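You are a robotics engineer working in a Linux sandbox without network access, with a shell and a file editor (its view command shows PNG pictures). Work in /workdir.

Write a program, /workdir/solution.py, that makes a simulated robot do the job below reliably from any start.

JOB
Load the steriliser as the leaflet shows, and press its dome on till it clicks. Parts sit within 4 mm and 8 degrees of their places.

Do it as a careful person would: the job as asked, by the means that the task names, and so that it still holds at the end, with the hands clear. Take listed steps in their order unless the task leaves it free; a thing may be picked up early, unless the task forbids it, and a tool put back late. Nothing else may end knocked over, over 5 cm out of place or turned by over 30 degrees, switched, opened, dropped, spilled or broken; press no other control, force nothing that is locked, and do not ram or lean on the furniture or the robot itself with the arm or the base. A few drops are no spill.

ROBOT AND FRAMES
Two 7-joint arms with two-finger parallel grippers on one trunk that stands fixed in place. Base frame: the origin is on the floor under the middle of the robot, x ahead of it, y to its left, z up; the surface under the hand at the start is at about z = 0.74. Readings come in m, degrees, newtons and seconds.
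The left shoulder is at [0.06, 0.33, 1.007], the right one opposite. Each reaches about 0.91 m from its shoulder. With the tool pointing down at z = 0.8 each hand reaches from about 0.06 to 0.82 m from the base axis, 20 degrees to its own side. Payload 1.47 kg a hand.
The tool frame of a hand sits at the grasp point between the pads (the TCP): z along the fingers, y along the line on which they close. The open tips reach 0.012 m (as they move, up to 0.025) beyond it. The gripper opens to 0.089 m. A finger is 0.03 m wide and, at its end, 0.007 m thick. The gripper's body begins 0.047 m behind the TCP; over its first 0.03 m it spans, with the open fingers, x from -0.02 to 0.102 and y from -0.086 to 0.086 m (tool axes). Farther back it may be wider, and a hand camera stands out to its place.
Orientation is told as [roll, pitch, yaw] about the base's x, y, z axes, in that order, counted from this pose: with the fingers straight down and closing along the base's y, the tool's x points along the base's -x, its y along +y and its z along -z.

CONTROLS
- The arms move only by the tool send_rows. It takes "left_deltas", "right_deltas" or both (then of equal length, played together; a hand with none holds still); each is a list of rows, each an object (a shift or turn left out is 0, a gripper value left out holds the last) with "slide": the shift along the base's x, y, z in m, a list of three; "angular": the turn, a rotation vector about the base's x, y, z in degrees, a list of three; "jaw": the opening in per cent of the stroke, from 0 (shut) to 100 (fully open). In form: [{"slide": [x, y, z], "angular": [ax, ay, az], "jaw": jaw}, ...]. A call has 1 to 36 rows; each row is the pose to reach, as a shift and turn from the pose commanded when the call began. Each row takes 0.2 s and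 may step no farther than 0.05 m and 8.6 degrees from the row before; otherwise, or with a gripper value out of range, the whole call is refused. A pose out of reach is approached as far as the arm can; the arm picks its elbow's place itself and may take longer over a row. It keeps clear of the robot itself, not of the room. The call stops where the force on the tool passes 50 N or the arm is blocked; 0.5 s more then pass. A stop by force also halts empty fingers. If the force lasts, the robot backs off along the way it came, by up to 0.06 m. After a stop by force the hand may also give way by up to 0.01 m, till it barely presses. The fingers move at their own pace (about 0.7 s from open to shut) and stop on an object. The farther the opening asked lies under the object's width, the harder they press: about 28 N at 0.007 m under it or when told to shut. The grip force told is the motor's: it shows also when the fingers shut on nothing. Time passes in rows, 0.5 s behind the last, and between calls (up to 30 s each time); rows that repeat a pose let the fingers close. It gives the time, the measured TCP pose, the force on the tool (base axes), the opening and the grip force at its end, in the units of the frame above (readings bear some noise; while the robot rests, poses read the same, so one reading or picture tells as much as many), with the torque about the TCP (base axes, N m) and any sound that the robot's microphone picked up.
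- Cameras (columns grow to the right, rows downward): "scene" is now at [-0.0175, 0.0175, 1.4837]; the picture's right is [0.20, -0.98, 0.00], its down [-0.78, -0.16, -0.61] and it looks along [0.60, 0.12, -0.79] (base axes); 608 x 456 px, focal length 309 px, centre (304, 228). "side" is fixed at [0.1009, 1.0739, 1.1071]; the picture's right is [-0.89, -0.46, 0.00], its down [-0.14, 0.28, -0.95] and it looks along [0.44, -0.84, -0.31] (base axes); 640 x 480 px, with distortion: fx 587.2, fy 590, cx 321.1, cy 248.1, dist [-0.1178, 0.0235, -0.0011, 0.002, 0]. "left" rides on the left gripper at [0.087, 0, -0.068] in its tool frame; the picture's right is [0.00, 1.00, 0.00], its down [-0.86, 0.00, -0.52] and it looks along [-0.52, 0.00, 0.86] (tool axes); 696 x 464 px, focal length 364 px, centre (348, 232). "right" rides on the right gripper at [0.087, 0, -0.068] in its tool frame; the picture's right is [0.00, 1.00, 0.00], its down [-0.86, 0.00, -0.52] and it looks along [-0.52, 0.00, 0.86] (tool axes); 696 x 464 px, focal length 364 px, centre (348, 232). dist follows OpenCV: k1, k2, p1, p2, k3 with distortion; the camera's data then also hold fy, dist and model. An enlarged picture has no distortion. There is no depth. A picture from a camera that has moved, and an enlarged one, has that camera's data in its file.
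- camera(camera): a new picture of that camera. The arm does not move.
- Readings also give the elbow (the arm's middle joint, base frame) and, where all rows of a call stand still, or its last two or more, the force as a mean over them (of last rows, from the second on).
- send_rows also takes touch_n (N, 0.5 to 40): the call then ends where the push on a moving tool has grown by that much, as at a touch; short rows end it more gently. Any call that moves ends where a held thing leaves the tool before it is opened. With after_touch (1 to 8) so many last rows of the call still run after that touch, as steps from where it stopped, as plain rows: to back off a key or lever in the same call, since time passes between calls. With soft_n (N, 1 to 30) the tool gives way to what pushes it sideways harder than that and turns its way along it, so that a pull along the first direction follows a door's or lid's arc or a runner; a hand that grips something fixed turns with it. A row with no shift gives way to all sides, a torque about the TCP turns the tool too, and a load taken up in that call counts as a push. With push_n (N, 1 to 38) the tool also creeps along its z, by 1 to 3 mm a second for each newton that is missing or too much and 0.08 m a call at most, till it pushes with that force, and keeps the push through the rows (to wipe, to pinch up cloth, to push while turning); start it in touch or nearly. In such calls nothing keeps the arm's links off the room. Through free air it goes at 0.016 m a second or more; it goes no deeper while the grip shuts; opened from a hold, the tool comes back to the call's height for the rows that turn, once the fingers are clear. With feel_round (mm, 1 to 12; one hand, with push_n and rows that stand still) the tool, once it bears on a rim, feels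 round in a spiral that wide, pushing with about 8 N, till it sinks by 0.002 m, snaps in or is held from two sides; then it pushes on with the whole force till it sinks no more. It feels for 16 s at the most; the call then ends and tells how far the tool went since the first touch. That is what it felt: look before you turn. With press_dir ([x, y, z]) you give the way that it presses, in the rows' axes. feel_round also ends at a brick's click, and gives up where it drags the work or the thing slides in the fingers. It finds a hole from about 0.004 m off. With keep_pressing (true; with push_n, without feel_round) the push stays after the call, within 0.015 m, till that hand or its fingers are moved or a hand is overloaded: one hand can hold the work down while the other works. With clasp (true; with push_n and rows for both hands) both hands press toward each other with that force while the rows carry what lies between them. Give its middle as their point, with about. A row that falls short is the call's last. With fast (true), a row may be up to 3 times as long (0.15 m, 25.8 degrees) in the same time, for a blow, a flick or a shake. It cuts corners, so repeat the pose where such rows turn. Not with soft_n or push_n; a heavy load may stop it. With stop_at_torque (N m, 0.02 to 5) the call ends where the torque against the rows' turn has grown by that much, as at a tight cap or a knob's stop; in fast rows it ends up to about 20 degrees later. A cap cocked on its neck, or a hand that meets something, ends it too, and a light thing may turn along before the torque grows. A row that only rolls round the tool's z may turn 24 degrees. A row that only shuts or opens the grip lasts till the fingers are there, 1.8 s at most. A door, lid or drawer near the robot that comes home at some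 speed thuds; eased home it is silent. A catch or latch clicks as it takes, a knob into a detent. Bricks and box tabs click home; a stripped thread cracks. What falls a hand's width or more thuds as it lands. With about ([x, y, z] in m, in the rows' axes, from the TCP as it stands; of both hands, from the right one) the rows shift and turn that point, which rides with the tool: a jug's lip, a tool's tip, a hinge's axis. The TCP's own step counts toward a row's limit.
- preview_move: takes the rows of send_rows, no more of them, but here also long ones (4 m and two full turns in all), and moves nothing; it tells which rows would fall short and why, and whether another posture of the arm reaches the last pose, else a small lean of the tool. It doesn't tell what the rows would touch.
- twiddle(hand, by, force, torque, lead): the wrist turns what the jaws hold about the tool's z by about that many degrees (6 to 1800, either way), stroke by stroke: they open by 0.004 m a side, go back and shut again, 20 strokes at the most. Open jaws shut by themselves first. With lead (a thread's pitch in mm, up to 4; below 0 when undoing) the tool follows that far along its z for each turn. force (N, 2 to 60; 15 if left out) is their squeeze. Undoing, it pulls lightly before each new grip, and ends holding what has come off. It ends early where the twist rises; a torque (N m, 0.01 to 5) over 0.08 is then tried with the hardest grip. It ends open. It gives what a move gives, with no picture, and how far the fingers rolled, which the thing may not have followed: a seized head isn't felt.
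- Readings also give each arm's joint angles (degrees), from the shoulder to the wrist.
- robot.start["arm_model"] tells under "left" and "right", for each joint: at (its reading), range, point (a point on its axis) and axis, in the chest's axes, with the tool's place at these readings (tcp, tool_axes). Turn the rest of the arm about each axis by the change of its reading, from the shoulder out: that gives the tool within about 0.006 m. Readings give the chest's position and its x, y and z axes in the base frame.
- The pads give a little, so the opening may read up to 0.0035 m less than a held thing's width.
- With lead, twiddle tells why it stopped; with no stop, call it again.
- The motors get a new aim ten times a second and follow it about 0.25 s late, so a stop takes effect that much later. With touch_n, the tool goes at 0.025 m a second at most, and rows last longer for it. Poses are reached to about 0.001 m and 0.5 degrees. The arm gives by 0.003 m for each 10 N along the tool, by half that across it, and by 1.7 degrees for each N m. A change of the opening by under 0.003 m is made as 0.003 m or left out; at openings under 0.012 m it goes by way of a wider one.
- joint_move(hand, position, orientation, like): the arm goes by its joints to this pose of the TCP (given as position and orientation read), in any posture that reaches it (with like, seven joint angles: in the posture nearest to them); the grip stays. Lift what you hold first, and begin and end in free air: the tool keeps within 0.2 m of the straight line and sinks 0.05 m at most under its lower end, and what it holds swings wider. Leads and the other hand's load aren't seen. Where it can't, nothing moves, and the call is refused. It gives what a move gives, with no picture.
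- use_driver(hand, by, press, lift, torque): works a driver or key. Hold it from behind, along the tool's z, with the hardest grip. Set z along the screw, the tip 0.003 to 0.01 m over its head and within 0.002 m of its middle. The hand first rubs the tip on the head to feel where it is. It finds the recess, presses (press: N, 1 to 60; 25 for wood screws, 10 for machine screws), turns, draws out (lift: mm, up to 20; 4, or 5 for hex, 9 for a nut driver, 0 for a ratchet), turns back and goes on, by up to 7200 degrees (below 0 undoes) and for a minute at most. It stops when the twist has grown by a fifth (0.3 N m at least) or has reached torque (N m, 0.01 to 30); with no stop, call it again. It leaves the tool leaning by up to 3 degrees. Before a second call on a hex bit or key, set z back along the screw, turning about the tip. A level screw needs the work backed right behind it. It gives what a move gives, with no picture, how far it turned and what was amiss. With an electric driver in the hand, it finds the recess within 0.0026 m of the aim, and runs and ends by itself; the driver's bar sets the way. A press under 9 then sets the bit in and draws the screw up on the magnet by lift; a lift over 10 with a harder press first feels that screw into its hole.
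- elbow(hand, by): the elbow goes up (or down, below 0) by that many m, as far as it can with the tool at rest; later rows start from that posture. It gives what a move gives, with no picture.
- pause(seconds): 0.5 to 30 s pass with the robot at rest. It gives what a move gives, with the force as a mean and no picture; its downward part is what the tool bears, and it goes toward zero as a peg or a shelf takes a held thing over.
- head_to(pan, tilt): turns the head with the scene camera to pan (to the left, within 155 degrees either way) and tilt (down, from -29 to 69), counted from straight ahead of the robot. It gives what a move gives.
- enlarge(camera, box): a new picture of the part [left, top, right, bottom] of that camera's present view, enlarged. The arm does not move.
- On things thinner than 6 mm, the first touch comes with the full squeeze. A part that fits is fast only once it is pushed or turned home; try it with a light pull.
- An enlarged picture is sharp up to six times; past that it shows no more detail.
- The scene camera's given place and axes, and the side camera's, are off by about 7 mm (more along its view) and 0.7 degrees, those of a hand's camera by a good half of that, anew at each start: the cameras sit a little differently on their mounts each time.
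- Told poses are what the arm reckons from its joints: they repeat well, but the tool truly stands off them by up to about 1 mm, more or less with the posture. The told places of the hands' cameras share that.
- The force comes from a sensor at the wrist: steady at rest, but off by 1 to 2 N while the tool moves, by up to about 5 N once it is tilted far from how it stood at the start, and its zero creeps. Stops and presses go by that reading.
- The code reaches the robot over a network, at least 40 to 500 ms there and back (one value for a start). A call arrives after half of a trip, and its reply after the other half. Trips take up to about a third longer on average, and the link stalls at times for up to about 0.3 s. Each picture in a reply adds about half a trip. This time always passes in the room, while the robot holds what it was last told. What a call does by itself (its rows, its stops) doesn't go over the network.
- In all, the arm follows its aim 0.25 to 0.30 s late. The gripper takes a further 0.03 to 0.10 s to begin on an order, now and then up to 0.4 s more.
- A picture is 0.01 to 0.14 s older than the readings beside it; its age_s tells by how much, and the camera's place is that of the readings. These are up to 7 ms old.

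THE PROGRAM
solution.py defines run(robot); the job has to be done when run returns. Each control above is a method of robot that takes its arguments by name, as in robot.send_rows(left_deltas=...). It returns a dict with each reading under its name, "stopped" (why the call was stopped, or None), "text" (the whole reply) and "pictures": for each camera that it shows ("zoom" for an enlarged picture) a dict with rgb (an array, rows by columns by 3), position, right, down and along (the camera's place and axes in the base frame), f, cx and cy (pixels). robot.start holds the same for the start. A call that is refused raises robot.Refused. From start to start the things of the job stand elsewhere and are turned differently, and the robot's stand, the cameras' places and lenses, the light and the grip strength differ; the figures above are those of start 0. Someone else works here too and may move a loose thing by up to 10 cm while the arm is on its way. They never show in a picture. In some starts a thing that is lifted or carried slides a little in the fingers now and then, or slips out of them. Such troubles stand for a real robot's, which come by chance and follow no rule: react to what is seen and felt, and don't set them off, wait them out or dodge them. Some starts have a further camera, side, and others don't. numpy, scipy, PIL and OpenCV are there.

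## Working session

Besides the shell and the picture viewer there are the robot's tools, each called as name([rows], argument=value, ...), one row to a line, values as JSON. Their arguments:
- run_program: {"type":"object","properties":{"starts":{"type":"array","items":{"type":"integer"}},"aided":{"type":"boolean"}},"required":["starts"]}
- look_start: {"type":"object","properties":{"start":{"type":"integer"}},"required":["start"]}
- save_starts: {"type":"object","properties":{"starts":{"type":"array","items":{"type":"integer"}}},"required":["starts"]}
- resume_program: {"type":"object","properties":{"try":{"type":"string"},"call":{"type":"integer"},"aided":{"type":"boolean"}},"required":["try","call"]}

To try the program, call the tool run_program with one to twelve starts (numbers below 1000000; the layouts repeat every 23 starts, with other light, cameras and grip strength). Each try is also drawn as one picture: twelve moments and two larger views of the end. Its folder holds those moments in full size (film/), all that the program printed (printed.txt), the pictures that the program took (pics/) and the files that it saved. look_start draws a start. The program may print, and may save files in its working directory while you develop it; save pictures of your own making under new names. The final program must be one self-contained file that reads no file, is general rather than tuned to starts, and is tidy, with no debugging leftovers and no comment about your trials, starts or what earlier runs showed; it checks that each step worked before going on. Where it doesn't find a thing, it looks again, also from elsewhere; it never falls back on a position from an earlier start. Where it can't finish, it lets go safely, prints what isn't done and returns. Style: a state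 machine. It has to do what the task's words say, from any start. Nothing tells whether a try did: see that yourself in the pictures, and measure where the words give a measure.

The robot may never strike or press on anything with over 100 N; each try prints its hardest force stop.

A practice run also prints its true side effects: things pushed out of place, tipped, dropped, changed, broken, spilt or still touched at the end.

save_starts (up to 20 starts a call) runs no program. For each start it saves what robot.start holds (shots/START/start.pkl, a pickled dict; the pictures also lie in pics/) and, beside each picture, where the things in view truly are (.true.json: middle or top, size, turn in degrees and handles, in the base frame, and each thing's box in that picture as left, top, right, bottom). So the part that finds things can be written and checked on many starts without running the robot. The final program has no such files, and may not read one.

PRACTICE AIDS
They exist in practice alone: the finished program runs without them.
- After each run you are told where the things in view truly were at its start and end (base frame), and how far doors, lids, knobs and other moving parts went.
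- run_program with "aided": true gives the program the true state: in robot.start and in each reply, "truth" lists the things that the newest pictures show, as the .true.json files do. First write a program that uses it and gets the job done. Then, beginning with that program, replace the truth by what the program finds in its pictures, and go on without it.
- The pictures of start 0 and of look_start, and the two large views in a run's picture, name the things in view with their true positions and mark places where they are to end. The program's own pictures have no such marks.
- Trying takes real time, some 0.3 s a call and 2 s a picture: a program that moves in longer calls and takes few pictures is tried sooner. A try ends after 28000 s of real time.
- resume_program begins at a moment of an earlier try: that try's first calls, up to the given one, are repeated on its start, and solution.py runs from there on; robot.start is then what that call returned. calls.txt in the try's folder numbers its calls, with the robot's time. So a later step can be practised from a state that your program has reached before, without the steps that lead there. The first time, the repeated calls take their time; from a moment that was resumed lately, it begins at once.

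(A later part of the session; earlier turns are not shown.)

```bash
cd /workdir && python3 tools/line.py 18; echo; grep -v '^$' runs/018_start2/printed.txt | cut -c1-260 | tail -30
```

```text
1: R c ~thud !carry@68:stopped (left hand): held thing ! Lcol c !grasp@85:fingers did not close on part! Lcol c c c180>90 ~thud !carry@161:stopped in row 28 (left hand): h! Lcol c180>90 c92 t t' t' s40' s41 b' b b D' P ~snap | DONE | END 486 929.5 cpu 136 real 1192
2: R>0(-114) !carry@49:row 1 steps farther than a row c! ASIDE ASIDE ASIDE ASIDE | Not done: rack, collar, teat, soother, bottle, dome, dome not clicked  | END 62 157.9 cpu 56 real 320
4: R c c c t t t s s40 b b b89>90 b88 D' P ~snap | DONE | END 412 736.8 cpu 101 real 1014
6: Mbot R c c c t t t' s s b Lbot Lbot b b b b90>90 b88' D' P ~snap | DONE | END 455 753.4 cpu 132 real 1046
10: R c c c' t t' t' s s b b b D' P ~snap | DONE | END 383 703.5 cpu 119 real 999
15: R c c c t !grasp@137:stopped in row 3 (left hand): he! Ltea t t t s s58 b b90 b180>90 Lbot b D P ~snap | DONE | END 417 674.0 cpu 103 real 949
16: R c c c t t' t' !carry@200:stopped (right hand): held thing! s s b Lbot b b b90>90 Lbot b90>90 b89 D' P ~snap | DONE | END 458 770.0 cpu 120 real 1067
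17: R c c c' t t t' s58' s' b b b D' P ~snap | DONE | END 391 646.0 cpu 112 real 967
18: R c' c' c110>90' Lcol c134>90' ASIDE ASIDE ASIDE ASIDE ASIDE | Not done: collar, teat, soother, bottle, dome, dome not clicked home | END 135 247.0 cpu 59 real 399
19: R !grasp@34:stopped in row 4 (left hand): he! Lrac R !grasp@52:stopped in row 4 (left hand): he! Lrac R c c' c' t !set_down@193:part met something on way down! !set_down@200:part met something on way down! !set_down@208:part met something on way down! ASIDE t !set_down@242:stopped in row 10 (left hand): h! ASIDE t t !set_down@298:part met something on way down! !set_down@305:part met something on way down! !set_down@311:part met something on way down! ASIDE t t t !set_down@386:part met something on way down! !set_down@395:part met something on way down! !set_down@402:part met something on way down! ASIDE t !grasp@434:stopped in row 4 (left hand): he! Ltea t t t !set_down@508:part met something on way down! ASIDE t !carry@540:stopped (left hand): held thing ! Ltea t !set_down@567:part met something on way down! !set_down@576:part met something on way down! ASIDE t !set_down@619:part met something on way down! ASIDE t !set_down@656:part met something on way down! !set_down@663:part met something on way down! !set_down@671:part met something on way down! ASIDE | Not done: teat, soother, bottle, dome, dome not clicked home | END 686 1081.0 cpu 132 real 1406

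SURVEY #0 t0
    mounts ['[2.2 -3.4 4.6 0.1 -0.2 -0.0]', '[0.8 1.6 -2.1 0.1 -0.3 -0.1]']
CALIBRATE #18 t28
    mounts ['[1.1 -2.6 4.3 0.2 -0.1 -0.1]', '[0.5 1.8 -1.7 0.1 -0.3 -0.1]']
    base e[-1.0 1.3 0.0] T0/0; rack e[0.4 0.9 -0.3] T0/0 y0.1; dome e[-0.4 1.1 -0.2] T0/0; collar e[-0.9 1.6 -0.3] T0/0; collar e[-0.8 1.0 -0.1] T0/0; teat e[-0.9 1.1 0.9] T0/0; teat e[-1.0 1.8 0.9] T0/0; collar e[-1.0 1.8 -0.4] T0/0; soother e[-0.3 1.0 0.8] T
MOVE #30 t81 left rack at [0.768 0.409 0.779] T0 -> [0.81 0.31 0.74] T0 RELAY merit -113.6 r12 open 32 att [73.  0. 10.] cpu3.4
APPROACH #30 t81
    fit#36 rack e[0.6 1.0 -0.2] T0/0 y0.1 moved[0.2 0.1 0.0] 0.0deg s0.87
      #45 send_ l n1 p[0.7646, 0.397, 0.8268] w0.0236 g27.6 F[0.2, -0.3, 0.1] 
    held#47 rack e[0.4 1.3 0.0] T0/0 y0.0 moved[-0.1 0.1 1.0] 0.1deg s0.90 n1
      #49 send_ l n14 p[0.684, 0.378, 1.1454] w0.0236 g27.8 F[0.1, -0.2, -1.9]  left hand out of reach, approached as far as the arm can: row 3 (row 3: the arm is stretched; short by 0.006 m and 3.0 degrees)
carry interrupted: row 1 steps farther than a row can; nothing moved
RECOVER #49 t128
      #51 send_ l n3 p[0.6825, 0.3781, 1.1474] w0.0236 g27.1 F[-0.1, 0.1, -2.0]  left hand out of reach, approached as far as the arm can: row 1 (row 1: the arm is stretched; short by 0.012 m and 0.0 degrees)
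    held#52 rack e[-0.6 0.1 1.9] T1/1 y-0.1 moved[-0.8 -0.4 0.8] 0.7deg s0.67 n1
SET_ASIDE #52 t131
    held#53 rack e[-0.7 0.1 1.8] T1/1 y-0.1 moved[-0.1 -0.0 -0.1] 0.1deg s0.67 n1
SET_ASIDE #53 t131
    held#54 rack e[-0.7 0.1 1.9] T1/1 y-0.1 moved[-0.0 -0.0 0.1] 0.0deg s0.69 n1
SET_ASIDE #54 t131
    held#55 rack e[-0.7 0.1 1.9] T1/1 y-0.1 moved[0.0 0.0 -0.0] 0.0deg s0.67 n1
SET_ASIDE #55 t131
    held#56 rack e[-0.7 0.1 1.9] T1/1 y-0.1 moved[0.0 0.0 0.0] 0.0deg s0.67 n1
FINISH #56 t131
      #58 send_ l n36 p[0.6826, 0.3777, 0.8266] w0.0236 g26.9 F[0.0, -0.1, 0.0] TOUCH M[0.02, 0.01, -0.03]
Not done: rack not in place, collar not in place, teat not in place, soother not in place, bottle not in place, dome not in place, dome not clicked home
END 62 157.9 cpu 56 real 320
```

```bash
cd /workdir && grep -v '^$' runs/018_start18/printed.txt | cut -c1-300 | tail -22; cat tools/off.py
```

```text
    fit#116 collar e[1.1 -0.6 -2.2] T134/0 moved[-1.2 0.6 -0.9] 24.2deg s0.50
    fit#116 collar e[0.1 -0.2 -1.2] T50/0 moved[-2.2 0.9 0.1] 20.1deg s0.45
    FOUND ['collar e[1.1 -0.6 -2.2] T134/0[ 0.571 -0.464  0.748]'] MISSING []
MOVE #116 t221 right collar at [ 0.571 -0.464  0.748] T134 -> [0.56  0.22  0.761] T90 RELAY merit -15.7 r21 open 55 att [-21.   0. -14.] cpu0.8
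APPROACH #116 t221
    fit#119 collar e[0.7 -0.6 -1.9] T135/0 moved[-0.4 -0.0 0.3] 1.5deg s0.35/0.24
      #124 send_ r n1 p[0.5671, -0.4621, 0.7692] w0.0425 g21.7 F[-0.2, 0.4, 0.0] 
    held#126 collar e[2.2 -0.8 -0.3] T180/0 moved[1.5 -0.2 1.8] 45.8deg s0.90 n15
SET_ASIDE #126 t236
    held#127 collar e[1.8 -0.7 -1.0] T179/0 moved[-0.4 0.1 -0.7] 1.0deg s0.83 n1
SET_ASIDE #127 t236
    held#128 collar e[1.8 -0.6 -0.9] T179/0 moved[-0.0 0.0 0.0] 0.1deg s0.81 n1
SET_ASIDE #128 t236
    held#129 collar e[1.8 -0.6 -1.0] T179/0 moved[0.0 0.0 -0.1] 0.2deg s0.79 n1
SET_ASIDE #129 t236
    held#130 collar e[1.7 -0.6 -0.9] T179/0 moved[-0.1 -0.0 0.1] 0.1deg s0.81 n1
SET_ASIDE #130 t236
    held#131 collar e[1.7 -0.6 -1.0] T179/0 moved[-0.0 -0.0 -0.0] 0.0deg s0.83 n1
FINISH #131 t236
      #132 send_ r n16 p[0.5675, -0.4622, 0.7694] w0.0425 g21.8 F[0.0, 0.1, 0.0] TOUCH M[-0.01, 0.0, -0.03]
Not done: collar not in place, teat not in place, soother not in place, bottle not in place, dome not in place, dome not clicked home
END 135 247.0 cpu 59 real 399
"""offline access to a try's pictures: V(run,start,call,width)"""
import sys,pickle,glob,time,os,json,re
for _f in sorted(glob.glob('/workdir/src/[0-9]*.py')): exec(compile(open(_f).read(),_f,'exec'))
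_M={}
def folder(run,start): return f'/workdir/runs/{run:03d}_start{start}'
def cams(run,start):
    d=folder(run,start)
    calls=[int(l.split()[0]) for l in open(d+'/calls.txt') if l.split()[-1]=='camera']
    pics=[p for p in sorted(glob.glob(d+'/pics/*.png'),key=lambda p:int(os.path.basename(p).split('_')[0])) if not os.path.basename(p).startswith('000')]
    return dict(zip(calls,pics))
def _pic(p):
    j=json.load(open(p[:-4]+'.json')); j['rgb']=cv2.imread(p)[...,::-1]; return j
_CAM=Pose(CAMERA_SPOT,np.column_stack([[0,1,0],np.cross(CAMERA_VIEW,[0,1,0]),CAMERA_VIEW]))
def _view(p,mount,width):
    j=_pic(p); R=Rotation.from_matrix(np.column_stack([j['right'],j['down'],j['along']])).as_matrix()
    return View(j,mount,Pose(np.array(j['position']),R)*_CAM.inverse(),width)
def mounts(run,start):
    if (run,start) not in _M:
        l=[l for l in open(folder(run,start)+'/printed.txt') if 'mounts' in l][-1]; M={}
        for side,t in zip(('left','right'),re.findall(r"'\[(.*?)\]'",l)):
            m=M[side]=Mount(); _view([p for p in cams(run,start).values() if side in p][0],m,STROKE)
            e=np.array(t.split(),float); m.error=np.r_[e[:3]*MM,e[3:]*DEGREE]
        _M[run,start]=M
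    return _M[run,start]
def V(run,start,call,width=None):
    p=cams(run,start)[call]; return _view(p,mounts(run,start)['left' if 'left' in p else 'right'],width or STROKE)
def draw(view,things=(),reach=None,others=(),gain=85,zoom=1,box=None):
    im=np.clip(view.image*gain,0,255).astype(np.uint8)[...,::-1].copy()
    im=cv2.resize(im,None,fx=zoom,fy=zoom,interpolation=cv2.INTER_CUBIC)
    def dots(pts,c):
        for u,v in (view.project(pts)+.5)*zoom: 
            if abs(u)<1e4 and abs(v)<1e4: cv2.circle(im,(int(u),int(v)),1 if zoom>1 else 0,c,-1)
    for t in things:
        dots(visible_edges(t,view,others)[0],(0,255,255))
        if t.kind is bottle_kind: dots(t.pose.apply(16.5*MM*heading(np.arange(0,6.3,.3))),(255,255,0))
        if reach:
            m=edge_marks(t,view,reach*MM,others); dots(m.points+m.normals*m.gaps[:,None],(0,0,255))
    return im if box is None else im[int(box[1]*zoom):int(box[3]*zoom),int(box[0]*zoom):int(box[2]*zoom)]
def around(view,point,half,**k):
    u,v=view.project(np.array(point)); u=np.clip(u,half,view.width-half); v=np.clip(v,half,view.height-half)
    return draw(view,box=(int(u-half),int(v-half),int(u-half)+2*half,int(v-half)+2*half),**k)
def sheet(ims,cols,out='/workdir/tmp/m.png'):
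    h=max(i.shape[0] for i in ims); w=max(i.shape[1] for i in ims); M=np.zeros(((len(ims)+cols-1)//cols*h,cols*w,3),np.uint8)
    for k,i in enumerate(ims): M[k//cols*h:k//cols*h+i.shape[0],k%cols*w:k%cols*w+i.shape[1]]=i
    cv2.imwrite(out,M)
def at(kind,middle,axis=UP):
    p=Pose.along(np.array(middle,float),unit(np.array(axis,float))); return Thing(kind,p.moved(-p.R@kind.shape.middle))
```

```bash
cd /workdir && grep -v '^$' runs/018_start19/printed.txt | cut -c1-240 | sed -n 1,100p
```

```text
SURVEY #0 t0
    mounts ['[-0.9 -5.8 -0.1 -0.6 0.1 0.2]', '[-1.3 -1.9 7.2 0.4 -0.2 -0.1]']
CALIBRATE #17 t23
    mounts ['[-1.2 -5.1 -0.5 -0.5 0.1 0.2]', '[-1.1 -2.3 8.2 0.3 -0.2 -0.1]']
    rack e[-0.2 -0.5 0.4] T0/0 y0.4; base e[-0.8 -0.3 -0.5] T0/0; dome e[-1.4 -1.5 -0.1] T0/0; collar e[-1.1 -0.9 -0.3] T0/0; collar e[-1.0 -0.6 -0.4] T0/0; soother e[-1.0 -0.4 0.1] T0/0; teat e[-1.3 -1.4 0.9] T0/0; teat e[-2.0 -1.6 1.0] T0
MOVE #26 t69 left rack at [0.595 0.292 0.779] T0 -> [0.606 0.04  0.758] T0 merit -7.2 r12 open 37 att [ 3.  0. -0.] cpu5.4
APPROACH #26 t69
    fit#30 rack e[0.2 -0.5 0.9] T0/0 y0.4 moved[0.3 0.0 0.4] 0.0deg s0.83
      #33 send_ l n1 p[0.5947, 0.2912, 0.8105] w0.0237 g27.5 F[-0.3, 0.1, 0.3] 
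      #34 send_ l n4 p[0.5954, 0.2912, 0.8608] w0.016 g0.0 F[0.1, 0.0, 0.0] stopped in row 4 (left hand): the held thing left the tool; the commanded pose is now the measured one
grasp interrupted: stopped in row 4 (left hand): the held thing left the tool; the commanded pose is now the measured one
RECOVER #34 t98
    LOST rack e[0.7 -0.8 0.0] T0/0 y-93.0 [0.596 0.291 0.779]
SEARCH #37 t102
    TRUTH#41 rack is at [0.597, 0.291, 0.779] T0
    FOUND ['rack e[-1.0 0.3 0.3] T0/0 y-89.6[0.596 0.291 0.779]'] MISSING []
MOVE #45 t114 left rack at [0.596 0.291 0.779] T0 -> [0.606 0.04  0.758] T0 merit -7.2 r12 open 37 att [-7. -0.  0.] cpu3.9
APPROACH #45 t114
    fit#48 rack e[-0.6 0.5 0.8] T0/0 y-89.6 moved[0.5 0.2 0.5] 0.0deg s0.92
      #51 send_ l n1 p[0.5962, 0.2919, 0.81] w0.0232 g27.1 F[0.1, -0.1, 0.6] 
      #52 send_ l n4 p[0.5968, 0.2913, 0.861] w0.0164 g0.5 F[0.2, 0.1, 0.4] stopped in row 4 (left hand): the held thing left the tool; the commanded pose is now the measured one
grasp interrupted: stopped in row 4 (left hand): the held thing left the tool; the commanded pose is now the measured one
RECOVER #52 t131
    LOST rack e[-0.0 0.3 0.0] T0/0 y-93.0 [0.597 0.291 0.779]
SEARCH #55 t135
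    FOUND ['rack e[-0.8 0.6 0.2] T0/0 y-90.3[0.6   0.292 0.779]'] MISSING []
MOVE #63 t146 left rack at [0.6   0.292 0.779] T0 -> [0.606 0.04  0.758] T0 merit -7.2 r12 open 37 att [-0.  0. -0.] cpu4.0
APPROACH #63 t146
    fit#66 rack e[-0.4 0.3 0.9] T0/0 y-90.3 moved[0.4 -0.3 0.6] 0.0deg s0.92
      #72 send_ l n1 p[0.601, 0.2911, 0.8109] w0.0232 g27.0 F[0.2, 0.1, 1.0] 
    held#74 rack e[0.1 -0.3 1.1] T0/0 y-90.3 moved[0.5 -0.1 0.1] 0.1deg s0.86 n1
    held#78 rack e[0.0 0.0 1.3] T0/0 y-90.4 moved[-0.2 -0.4 1.0] 0.1deg s0.86 n1
      #83 send_ l n6 p[0.6065, 0.0401, 0.8291] w0.0232 g27.2 F[0.6, -0.1, 0.0] TOUCH M[-0.09, 0.13, 0.01]
INSPECT #86 t183
    rack off1.4 T0
MOVE #92 t192 left collar at [ 0.375 -0.027  0.75 ] T0 -> [0.668 0.071 0.762] T0 merit -8.6 r21 open 55 att [-44.   0.   0.] cpu4.4
APPROACH #92 t192
    fit#95 collar e[0.0 -0.2 0.4] T0/0 moved[1.1 0.4 0.8] 0.0deg s0.95/0.66
      #101 send_ l n1 p[0.369, -0.0198, 0.7732] w0.042 g27.7 F[0.4, 0.2, 0.0] 
    held#103 collar e[0.2 -1.3 1.6] T1/0 moved[0.2 -0.9 0.9] 0.5deg s0.78 n1
    held#107 collar e[-0.0 -0.6 1.7] T0/1 moved[-0.4 -0.1 -0.5] 0.1deg s0.81 n1
    fit#107 rack e[-0.0 -0.1 1.1] T0/0 y-90.4 moved[0.3 -0.0 0.7] 0.0deg s0.94
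    fit#114 collar e[0.3 0.1 1.0] T0/0 moved[0.1 0.3 -0.0] 0.0deg s0.61/0.26
MOVE #114 t229 right collar at [ 0.431 -0.096  0.75 ] T0 -> [ 0.584 -0.027  0.763] T0 merit -7.5 r21 open 55 att [34. -0. -0.] cpu2.4
APPROACH #114 t229
    fit#120 collar e[-0.6 -1.2 0.0] T0/0 moved[0.5 -0.3 0.4] 0.0deg s0.93/0.66
      #126 send_ r n1 p[0.4267, -0.0998, 0.7687] w0.0407 g27.9 F[0.3, 0.1, 0.0] 
    held#128 collar e[-0.5 -1.9 0.5] T0/0 moved[-0.1 -0.6 0.0] 0.1deg s0.77 n1
    held#132 collar e[-0.6 -1.7 0.5] T0/0 moved[-0.7 0.6 0.3] 0.0deg s0.81 n1
    fit#132 rack e[-0.5 -1.6 -0.0] T0/0 y-90.5 moved[-0.4 -1.5 -1.1] 0.1deg s0.86
    fit#141 collar e[-0.4 -2.0 0.3] T0/0 moved[-0.1 -0.4 -0.0] 0.0deg s0.78/0.50
MOVE #141 t271 right collar at [ 0.625 -0.391  0.75 ] T0 -> [0.574 0.101 0.762] T0 merit -8.2 r21 open 55 att [-16.   0.  -0.] cpu1.0
APPROACH #141 t271
    fit#146 collar e[-0.9 -2.1 -0.0] T0/0 moved[0.9 -0.0 0.3] 0.0deg s0.93/0.67
      #152 send_ r n1 p[0.6341, -0.3936, 0.7686] w0.0412 g27.7 F[0.4, 0.0, 0.0] 
    held#154 collar e[-0.7 -2.0 0.1] T0/0 moved[-0.1 -0.7 -0.0] 0.0deg s0.80 n1
    held#158 collar e[-0.1 -2.4 0.5] T0/0 moved[0.2 -0.2 0.0] 0.2deg s0.82 n1
    fit#158 rack e[-0.2 -2.3 0.2] T0/0 y-90.4 moved[0.2 -0.7 0.2] 0.1deg s0.79
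    fit#165 collar e[0.2 -2.3 -0.1] T0/0 moved[-0.3 -0.3 -0.2] 0.0deg s0.76/0.46
INSPECT #165 t308
    fit#174 collar e[-0.4 1.0 0.4] T161/0 moved[-0.6 1.2 0.2] 18.8deg s0.54
    fit#174 collar e[-0.3 0.0 -1.6] T180/0 moved[-0.5 0.2 -1.9] 0.0deg s0.54
    fit#174 collar e[0.2 0.3 -0.2] T168/0 moved[-0.1 0.4 -0.4] 11.8deg s0.47
    fit#174 collar e[0.0 0.3 -1.3] T180/0 moved[-0.3 0.4 -1.5] 0.0deg s0.47
    collar off0.8 T0; collar off0.3 T0; collar off0.3 T0; rack off1.5 T0
MOVE #174 t324 left teat at [ 0.391 -0.166  0.76 ] T0 -> [0.668 0.071 0.782] T0 merit -8.4 r12.7 open 38 att [-53.   0.   0.] cpu2.1
APPROACH #174 t324
    fit#177 teat e[-0.3 -0.2 1.1] T0/0 moved[1.0 1.3 0.2] 0.1deg s1.00
      #183 send_ l n1 p[0.3896, -0.1624, 0.7711] w0.022 g4.7 F[0.6, -0.3, 0.1] 
    held#185 teat e[-0.4 -0.4 1.3] T0/0 moved[-0.0 -0.7 0.5] 0.2deg s0.98 n1
    held#189 teat e[-0.1 0.2 1.9] T1/0 moved[-0.4 0.1 0.2] 0.6deg s0.90 n1
    fit#189 rack e[-0.4 -0.5 1.2] T0/0 y-90.4 moved[-0.2 -0.2 0.6] 0.0deg s0.93
      #193 send_ l n10 p[0.667, 0.0729, 0.8201] w0.022 g4.1 F[1.0, -0.3, 0.6] TOUCH M[0.05, 0.11, -0.01]
set_down interrupted: the part met something on the way down
RECOVER #193 t354
    held#196 teat e[0.2 -0.4 1.4] T1/0 moved[0.6 0.3 3.7] 0.9deg s0.96 n1
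    held#198 teat e[0.8 -0.5 1.2] T0/0 moved[0.1 -0.5 -0.6] 0.3deg s0.96 n1
    fit#198 rack e[0.5 -0.5 0.9] T0/0 y-90.5 moved[0.9 0.0 -0.2] 0.0deg s0.82
      #200 send_ l n9 p[0.6655, 0.0732, 0.8201] w0.022 g3.8 F[0.8, 0.0, 0.4] TOUCH M[0.01, 0.15, -0.01]
set_down interrupted: the part met something on the way down
RECOVER #200 t362
    held#203 teat e[-0.2 0.2 2.3] T1/0 moved[0.1 0.3 0.2] 0.3deg s1.00 n1
    held#205 teat e[0.4 -0.3 1.7] T0/1 moved[-0.3 -0.1 0.1] 0.4deg s0.89 n1
    fit#205 rack e[0.3 -0.4 1.0] T0/0 y-90.5 moved[-0.2 0.1 0.1] 0.0deg s0.85
      #208 send_ l n10 p[0.6657, 0.0692, 0.8205] w0.0224 g5.2 F[0.5, -0.4, 0.8] TOUCH M[0.02, 0.13, -0.01]
set_down interrupted: the part met something on the way down
RECOVER #208 t372
SET_ASIDE #210 t375
    held#211 teat e[-0.1 0.4 2.4] T0/1 moved[0.0 -0.3 0.4] 0.2deg s0.91 n1
    held#213 teat e[0.3 -0.2 1.4] T21/21 moved[-0.5 -0.0 -0.8] 0.7deg s0.98 n1
      #216 send_ l n23 p[0.5589, 0.3209, 0.7733] w0.022 g4.0 F[0.7, -0.2, 0.3] TOUCH M[0.03, 0.1, -0.01]
    TRUTH#220 teat is at [0.551, 0.32, 0.759] T0
    fit#220 teat e[-2.2 0.3 0.5] T0/0 moved[-11.2 0.3 0.5] 0.0deg s0.97
INSPECT #220 t392
    fit#226 collar e[0.1 0.6 0.9] T162/0 moved[-0.2 0.8 0.6] 18.2deg s0.55
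    fit#226 collar e[0.3 -0.3 -1.4] T180/0 moved[0.0 -0.0 -1.6] 0.0deg s0.54
    fit#226 collar e[0.2 0.2 -0.2] T170/0 moved[0.4 0.1 -0.5] 10.5deg s0.48
    fit#226 collar e[-0.1 0.2 -1.2] T180/0 moved[0.1 0.1 -1.6] 0.0deg s0.44
    collar off0.9 T0; collar off0.3 T0; collar off0.3 T0; rack off1.3 T0
MOVE #226 t402 left teat at [0.549 0.32  0.76 ] T0 -> [0.669 0.071 0.782] T0 merit -8.5 r12.7 open 38 att [-33.   0.   0.] cpu2.2
```

```bash
cd /workdir && cat src/30_vision.py
```

```text
# ---------------------------------------------------------------- pictures

# For each colour, the mix of red, green and blue that is high on it and low on all the others.
CHANNELS = np.array([[0, -1, 1], [1, -1.3, 0.3], [0.5, 0.5, -1], [-0.75, 1, -0.25], [0.33, 0.34, 0.33], [0, 0, 0]])
HUES = {PURPLE: (36, 95, 0.16), PINK: (-8, 33, 0.24), AMBER: (-80, -28, 0.30), GREEN: (-178, -120, 0.17)}


class Mount:
    """What is known of one camera: how it truly sits against its told place, and how it shows the table."""

    def __init__(self):
        self.error = np.zeros(6)
        self.grey = None


class View:
    """One picture of a hand's camera, with the tool pose and the opening at which it was taken."""

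    def __init__(self, picture, mount, tool, width):
        axes = np.column_stack([picture["right"], picture["down"], picture["along"]])
        self.told = Pose(np.array(picture["position"], float), Rotation.from_matrix(axes).as_matrix())
        self.focal, self.centre = picture["f"], np.array([picture["cx"], picture["cy"]]) - 0.5
        self.mount, self.tool, self.fingers = mount, tool, finger_blocks(width)
        rgb = np.asarray(picture["rgb"], np.float32)
        self.height, self.width = rgb.shape[:2]
        if mount.grey is None:
            mount.grey = self._table_colour(rgb)
        self.image = rgb / mount.grey
        self.labels, self.hints = self._labels(1.0), self._labels(0.65)
        self.open = self._outside_fingers()

    @property
    def camera(self):
        return self.told * Pose(self.mount.error[:3], turn(self.mount.error[3:]))

    def project(self, points):
        seen = self.camera.local(points)
        return self.centre + self.focal * seen[..., :2] / np.maximum(seen[..., 2:], 1e-3)

    def rays(self, pixels):
        flat = (np.asarray(pixels, float) - self.centre) / self.focal
        return unit(np.concatenate([flat, np.ones_like(flat[..., :1])], axis=-1) @ self.camera.R.T)

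    def at_height(self, pixels, height):
        eye, rays = self.camera.p, self.rays(pixels)
        return eye + rays * ((height - eye[2]) / np.minimum(rays[..., 2], -1e-3))[..., None]

    def shows(self, points, others=()):
        """Which of the points are in the picture, and behind neither a finger nor one of the other things."""
        pixels, eye = self.project(points), self.camera.p
        shown = np.all((pixels > 3) & (pixels < np.array([self.width, self.height]) - 4), axis=-1)
        shown &= ~np.any([block.hides(self.tool.local(eye), self.tool.local(points)) for block in self.fingers], axis=0)
        for other in others:
            shown[shown] = ~other.hides(eye, points[shown])
        return shown

    def sample(self, pixels):
        pixels = pixels.astype(np.float32)
        return cv2.remap(self.image, pixels[..., 0], pixels[..., 1], cv2.INTER_LINEAR, borderMode=cv2.BORDER_REPLICATE)

    def index(self, pixels):
        """Rows and columns of the pixels, those outside put on the picture's frame."""
        pixels = np.clip(np.rint(pixels), 0, [self.width - 1, self.height - 1]).astype(int)
        return pixels[..., 1], pixels[..., 0]

    def _table_colour(self, rgb):
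        x, y = np.meshgrid(np.arange(0.5, 0.9, 0.01), np.arange(-0.4, 0.65, 0.01))
        points = np.column_stack([x.ravel(), y.ravel(), np.full(x.size, TABLE)])
        colours = cv2.blur(rgb, (5, 5))[self.index(self.project(points[self.shows(points)]))] + 1
        code = np.log(np.column_stack([colours[:, 1] ** 0.3, colours[:, 0] / colours[:, 1], colours[:, 2] / colours[:, 1]]))
        near = np.linalg.norm(code[::10, None] - code, axis=-1) < 0.05
        dark = colours[::10, 1] < np.percentile(colours[:, 1], 70)
        return np.median(colours[near[np.argmax(near.sum(axis=1) * dark)]], axis=0)

    def _labels(self, strictness):
        image = cv2.GaussianBlur(self.image, (0, 0), 0.7)
        light = image.mean(axis=2)
        red, blue = image[..., 0] - image[..., 1], image[..., 2] - image[..., 1]
        hue, strength = np.degrees(np.arctan2(blue, red)), np.hypot(red, blue) / (light + 0.25)
        bright = max(1.45, 0.4 + 0.53 * np.percentile(light, 98))
        labels = np.where((light > bright) & (strength < 0.2), WHITE, NOTHING).astype(np.uint8)
        for colour, (low, high, least) in HUES.items():
            labels[(hue > low) & (hue < high) & (strength > strictness * least)] = colour
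        return labels

    def _outside_fingers(self):
        mask = np.zeros((self.height, self.width), np.uint8)
        for block in self.fingers:
            corners = np.clip(self.project(self.tool.apply(block.surface(1.0))), -5000, 5000)
            cv2.fillConvexPoly(mask, cv2.convexHull(corners.astype(np.int32)), 1)
        mask = cv2.dilate(mask, np.ones((9, 9), np.uint8))
        mask[[0, -1]] = mask[:, [0, -1]] = 1
        return mask == 0

    def blobs(self, mask, least):
        """Middles and areas, in pixels, of the connected parts of a mask."""
        _, _, stats, middles = cv2.connectedComponentsWithStats(mask.astype(np.uint8))
        keep = stats[1:, cv2.CC_STAT_AREA] >= least
        return middles[1:][keep], stats[1:, cv2.CC_STAT_AREA][keep]

    def holes(self, plate):
        """Pixels at the middles of the dark round holes that this picture shows in a green plate at that pose."""
        height = abs((plate.p - self.camera.p) @ plate.axis)
        size = int(np.clip(10 * MM * self.focal / height, 5, 61)) | 1
        disc = cv2.getStructuringElement(cv2.MORPH_ELLIPSE, (size, size))
        light = cv2.GaussianBlur(self.image[..., 1], (0, 0), 0.6)
        depth = 1 - light / np.maximum(cv2.morphologyEx(light, cv2.MORPH_CLOSE, disc), 0.2)
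        in_green = cv2.morphologyEx((self.labels == GREEN).astype(np.uint8), cv2.MORPH_CLOSE, disc) > 0
        count, parts = cv2.connectedComponents(((depth > 0.3) & in_green).astype(np.uint8))
        rows, columns = np.nonzero(parts)
        part, weight = parts[rows, columns], np.minimum(depth[rows, columns], 0.6) - 0.25
        total = np.maximum(np.bincount(part, weight, count), 1e-9)
        middles = np.column_stack([np.bincount(part, weight * c, count) / total for c in (columns, rows)])[1:]
        rays = self.rays(middles)
        slant = np.maximum(np.abs(rays @ plate.axis), 0.05)
        area = np.bincount(part, minlength=count)[1:] * (height / self.focal) ** 2 * (rays @ self.camera.axis / slant) ** 3
        radius = np.sqrt(area / np.pi)
        return middles[(radius > 1.4 * MM) & (radius < 4 * MM)]


# ---------------------------------------------------------------- measuring poses

@dataclass
class Marks:
    """Points of a thing, each found to lie a gap off its expected place, across the line of sight."""
    points: np.ndarray
    normals: np.ndarray
    gaps: np.ndarray
    sought: int


def visible_edges(thing, view, others):
    """Points, normals and colours of the thing's colour borders that the picture should show, and their share of all."""
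    unsquash = np.linalg.inv(thing.squash)
    points, normals, colours = thing.kind.shape.edges(thing.pose.local(view.camera.p) @ unsquash)
    points, normals = thing.pose.apply(points @ thing.squash), unit(normals @ unsquash) @ thing.pose.R.T
    plain = (colours != WHITE) | (thing.kind is base_kind)
    keep = plain & view.shows(points + 0.7 * MM * normals) & view.shows(points - 0.7 * MM * normals, others)
    return points[keep], normals[keep], colours[keep], keep.sum() / max(plain.sum(), 1)


def edge_marks(thing, view, reach, others):
    """Looks along each expected colour border for the true one, up to reach away."""
    points, normals, colours, _ = visible_edges(thing, view, others)
    if not len(points):
        return Marks(points, normals, np.zeros(0), 0)
    step = max(0.5 * view.camera.local(thing.middle)[2] / view.focal, 0.12 * MM)
    half = int(np.ceil(reach / step)) + 4
    offsets = step * np.arange(-half, half + 1)
    pixels = view.project(points[:, None] + offsets[:, None] * normals[:, None])
    profile = view.sample(pixels)
    profile = (profile[:, :-2] + profile[:, 1:-1] + profile[:, 2:]) / 3
    sides = np.stack([profile[:, :-4], profile[:, 4:]])
    tint, light = dot(sides, CHANNELS[colours][:, None]), sides.mean(axis=-1)
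    fading = np.where(colours == WHITE, 0.88, 0.62)[:, None]
    fades = (tint[1] < fading * tint[0]) | (tint[1] / (light[1] + 0.1) < fading * tint[0] / (light[0] + 0.1))
    likely = fades & (view.hints[view.index(pixels[:, :-6])] == colours[:, None])
    drop = np.hypot(tint[0] - tint[1], 0.5 * (np.sqrt(light[0]) - np.sqrt(light[1])))
    clear = colours == CLEAR
    drop[clear] = 0.6 * (np.linalg.norm(sides[0] - sides[1], axis=-1) / (light.mean(axis=0) + 0.5))[clear]
    likely[clear] = True
    peak = (drop[:, 1:-1] >= drop[:, :-2]) & (drop[:, 1:-1] > drop[:, 2:])
    merit = (np.minimum(drop, 0.4) * likely)[:, 1:-1] * peak * np.exp(-0.5 * (offsets[4:-4] / reach) ** 2)
    found = np.nonzero(merit.max(axis=1) > 0.04)[0]
    best = merit[found].argmax(axis=1)
    before, at, after = (drop[found, best + k] for k in range(3))
    gaps = offsets[best + 4] + 0.5 * step * (before - after) / (before - 2 * at + after)
    return Marks(points[found], normals[found], gaps, len(points))


def hole_marks(rack, view, reach, others, holes):
    """Pairs the rack's holes with those in the picture; each pair gives a mark in two directions."""
    points = rack.pose.apply(RACK_HOLES)
    points = points[view.shows(points, others)]
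    if not len(points) or not len(holes):
        return Marks(points[:0], points[:0], np.zeros(0), 2 * len(points))
    sight = points - view.camera.p
    misses = view.rays(holes) * np.linalg.norm(sight, axis=1)[:, None, None] - sight[:, None]
    misses = misses[np.arange(len(points)), np.linalg.norm(misses, axis=-1).argmin(axis=1)]
    found = np.linalg.norm(misses, axis=1) < reach
    across = unit(np.cross(sight[found], view.camera.R[:, 1]))
    normals = np.concatenate([across, unit(np.cross(sight[found], across))])
    return Marks(np.tile(points[found], (2, 1)), normals, dot(normals, np.tile(misses[found], (2, 1))), 2 * len(points))


@dataclass
class Guess:
    """A pose and how far it may be off: shifts (mm) and turns (degrees) along and about the given axes."""
    pose: Pose
    shifts: tuple
    turns: tuple
    axes: np.ndarray = field(default_factory=lambda: np.eye(3))

    def terms(self, thing):
        frame = np.kron(np.eye(2), self.axes)
        spread = np.concatenate([np.array(self.shifts) * MM, np.radians(self.turns)])
        information = frame / spread ** 2 @ frame.T
        off = np.concatenate([thing.middle - self.pose.apply(thing.kind.shape.middle),
                              Rotation.from_matrix(thing.pose.R @ self.pose.R.T).as_rotvec()])
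        return information, -information @ off


MOUNT_SPREAD = np.array([4 * MM] * 3 + [np.radians(0.6)] * 3)
WIDE, NEAR = (9, 6, 4, 2.5, 1.5, 1.5), (4, 2.5, 1.5, 1.5)


def adjust(guesses, views, reaches=NEAR, others=(), mounts=(), by_holes=True):
    """Fits the things (a dict of thing: guess), and the given camera mounts, to the pictures; the others may hide them.

    Returns for each thing the share of its expected marks that the pictures bear out.
    """
    things = list(guesses)
    size = 6 * (len(things) + len(mounts))
    holes = {view: view.holes(thing.pose) for thing in things for view in views if thing.kind is rack_kind and by_holes}
    shares = {}
    for reach in np.array(reaches) * MM:
        rows, gaps, weights, scales = [np.zeros((0, size))], [np.zeros(0)], [np.zeros(0)], [np.zeros(0)]
        information, pull = np.zeros((size, size)), np.zeros(size)
        for i, thing in enumerate(things):
            slot = slice(6 * i, 6 * i + 6)
            information[slot, slot], pull[slot] = guesses[thing].terms(thing)
            borne_out = sought = 0
            for view in views:
                camera = view.camera
                distance = np.linalg.norm(thing.middle - camera.p)
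                if distance > 0.75 or camera.local(thing.middle)[2] < 0.03:
                    continue
                noise = 0.15 * MM + 0.25 * distance / view.focal
                if thing.kind is rack_kind and by_holes:
                    marks, worth = hole_marks(thing, view, max(reach, 2.5 * MM), others, holes[view]), 30
                else:
                    marks, worth = edge_marks(thing, view, reach, others), 12
                borne_out += np.sum(np.abs(marks.gaps) < 0.4 * MM + 1.5 * noise)
                sought += marks.sought
                row = np.zeros((len(marks.gaps), size))
                row[:, slot] = np.hstack([marks.normals, np.cross(marks.points - thing.middle, marks.normals)])
                if view.mount in mounts:
                    first = 6 * (len(things) + mounts.index(view.mount))
                    lever = np.cross(marks.points - camera.p, marks.normals)
                    row[:, first:first + 6] = -np.hstack([marks.normals @ camera.R, lever @ camera.R])
                rows.append(row)
                gaps.append(marks.gaps)
                weights.append(np.full(len(row), min(1, worth / max(marks.sought, 1)) / noise ** 2))
                scales.append(np.full(len(row), max(1.5 * noise, 0.3 * reach)))
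            shares[thing] = borne_out / max(sought, 12)
        for k, mount in enumerate(mounts, len(things)):
            slot = slice(6 * k, 6 * k + 6)
            information[slot, slot], pull[slot] = np.diag(MOUNT_SPREAD ** -2), -mount.error / MOUNT_SPREAD ** 2
        rows, gaps, weights, scales = map(np.concatenate, (rows, gaps, weights, scales))
        change = np.zeros(size)
        for slack in (3, 1.5, 1, 1):
            trust = weights / (1 + ((gaps - rows @ change) / (slack * scales)) ** 2) ** 2
            change = np.linalg.solve(information + rows.T * trust @ rows, pull + rows.T * trust @ gaps)
        for thing, step in zip(things, change.reshape(-1, 6)):
            thing.pose = thing.pose.turned(step[3:], thing.middle).moved(step[:3])
        for mount, step in zip(mounts, change.reshape(-1, 6)[len(things):]):
            mount.error = mount.error + step
    return shares


def stood_up(thing, on_table=False):
    """The thing's pose with its axis made exactly vertical about its middle, and put on the table if that is asked."""
    pose = thing.pose.turned(swing(thing.pose.axis, np.sign(thing.pose.axis[2]) * UP), thing.middle)
    return pose.moved((TABLE - pose.p[2] - thing.kind.shape.lowest(pose.axis)) * UP) if on_table else pose


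def measure(thing, views, reaches=NEAR, others=()):
    """Fits a thing at rest; one that stands nearly upright is taken to stand exactly so if that fits about as well."""
    first = Thing(thing.kind, thing.pose)
    share = adjust({thing: Guess(thing.pose, (10, 10, 6), (15, 15, 15))}, views, reaches, others)[thing]
    for start in (thing, first):
        if 90 - abs(start.pose.tilt - 90) < (6 if thing.kind is bottle_kind else 10):
            upright = Thing(thing.kind, stood_up(start))
            on_table = np.linalg.norm(stood_up(start, on_table=True).p - upright.pose.p) < 3.5 * MM
            guess = Guess(stood_up(start, on_table), (10, 10, 0.4 if on_table else 6), (0.1, 0.1, 15))
            upright_share = adjust({upright: guess}, views, NEAR, others)[upright]
            if upright_share > 0.85 * share:
                thing.pose = upright.pose
                return upright_share
    return share


def identify(thing, views, others, doubt=1.0):
    """The thing as measured, or turned end for end if that fits better by the factor; None if neither fits."""
    trials = thing.lookalikes()
    shares = np.array([measure(trial, views, WIDE[1:], others) for trial in trials])
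    best = np.argmax(shares / doubt ** np.arange(len(shares)))
    return trials[best] if shares[best] > thing.kind.least_share else None


def orient_rack(rack, views):
    """Finds the rack's turn: from its holes up to an eighth of a turn, then from its two dark tubes."""
    plate = rack.pose.moved(4 * MM * UP)
    spots = np.concatenate([view.at_height(view.holes(plate), plate.p[2]) for view in views]) - plate.p
    spots = spots[np.linalg.norm(spots, axis=1) < RACK.radius]
    if len(spots) < 6:
        return 0.0
    yaws = np.radians(np.arange(0, 45, 1.5))
    shifts = MM * np.array([(x, y, 0) for x in range(-8, 9, 2) for y in range(-8, 9, 2)])
    trials = [Pose.flat(*shift, yaw) for yaw in yaws for shift in shifts]
    misses = [np.linalg.norm((trial.apply(RACK_HOLES) - spots[:, None])[..., :2], axis=-1).min(axis=1) for trial in trials]
    best = trials[np.argmax(np.exp(-(np.array(misses) / (2.5 * MM)) ** 2).sum(axis=1))]
    rack.pose = best.moved(rack.pose.p)
    share = adjust({rack: Guess(rack.pose, (10, 10, 2), (1, 1, 10))}, views)[rack]
    mouths = rack.pose.apply(STATION_SPOTS + 34 * MM * UP)
    darkness = np.zeros(8)
    for view in views:
        seen = view.shows(mouths) & (view.labels[view.index(view.project(mouths))] != AMBER)
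        if seen.sum() >= 5:
            light = view.sample(view.project(mouths)[None])[0, :, 1]
            darkness += np.where(seen, 1 - light / np.median(light[seen]), 0)
    tubes = np.array([station is TUBE for station in STATIONS])
    eighths = np.argmax([darkness @ np.roll(tubes, k) for k in range(8)])
    rack.pose = rack.pose.turned(np.radians(45 * eighths) * rack.pose.axis, rack.pose.p)
    return share
```

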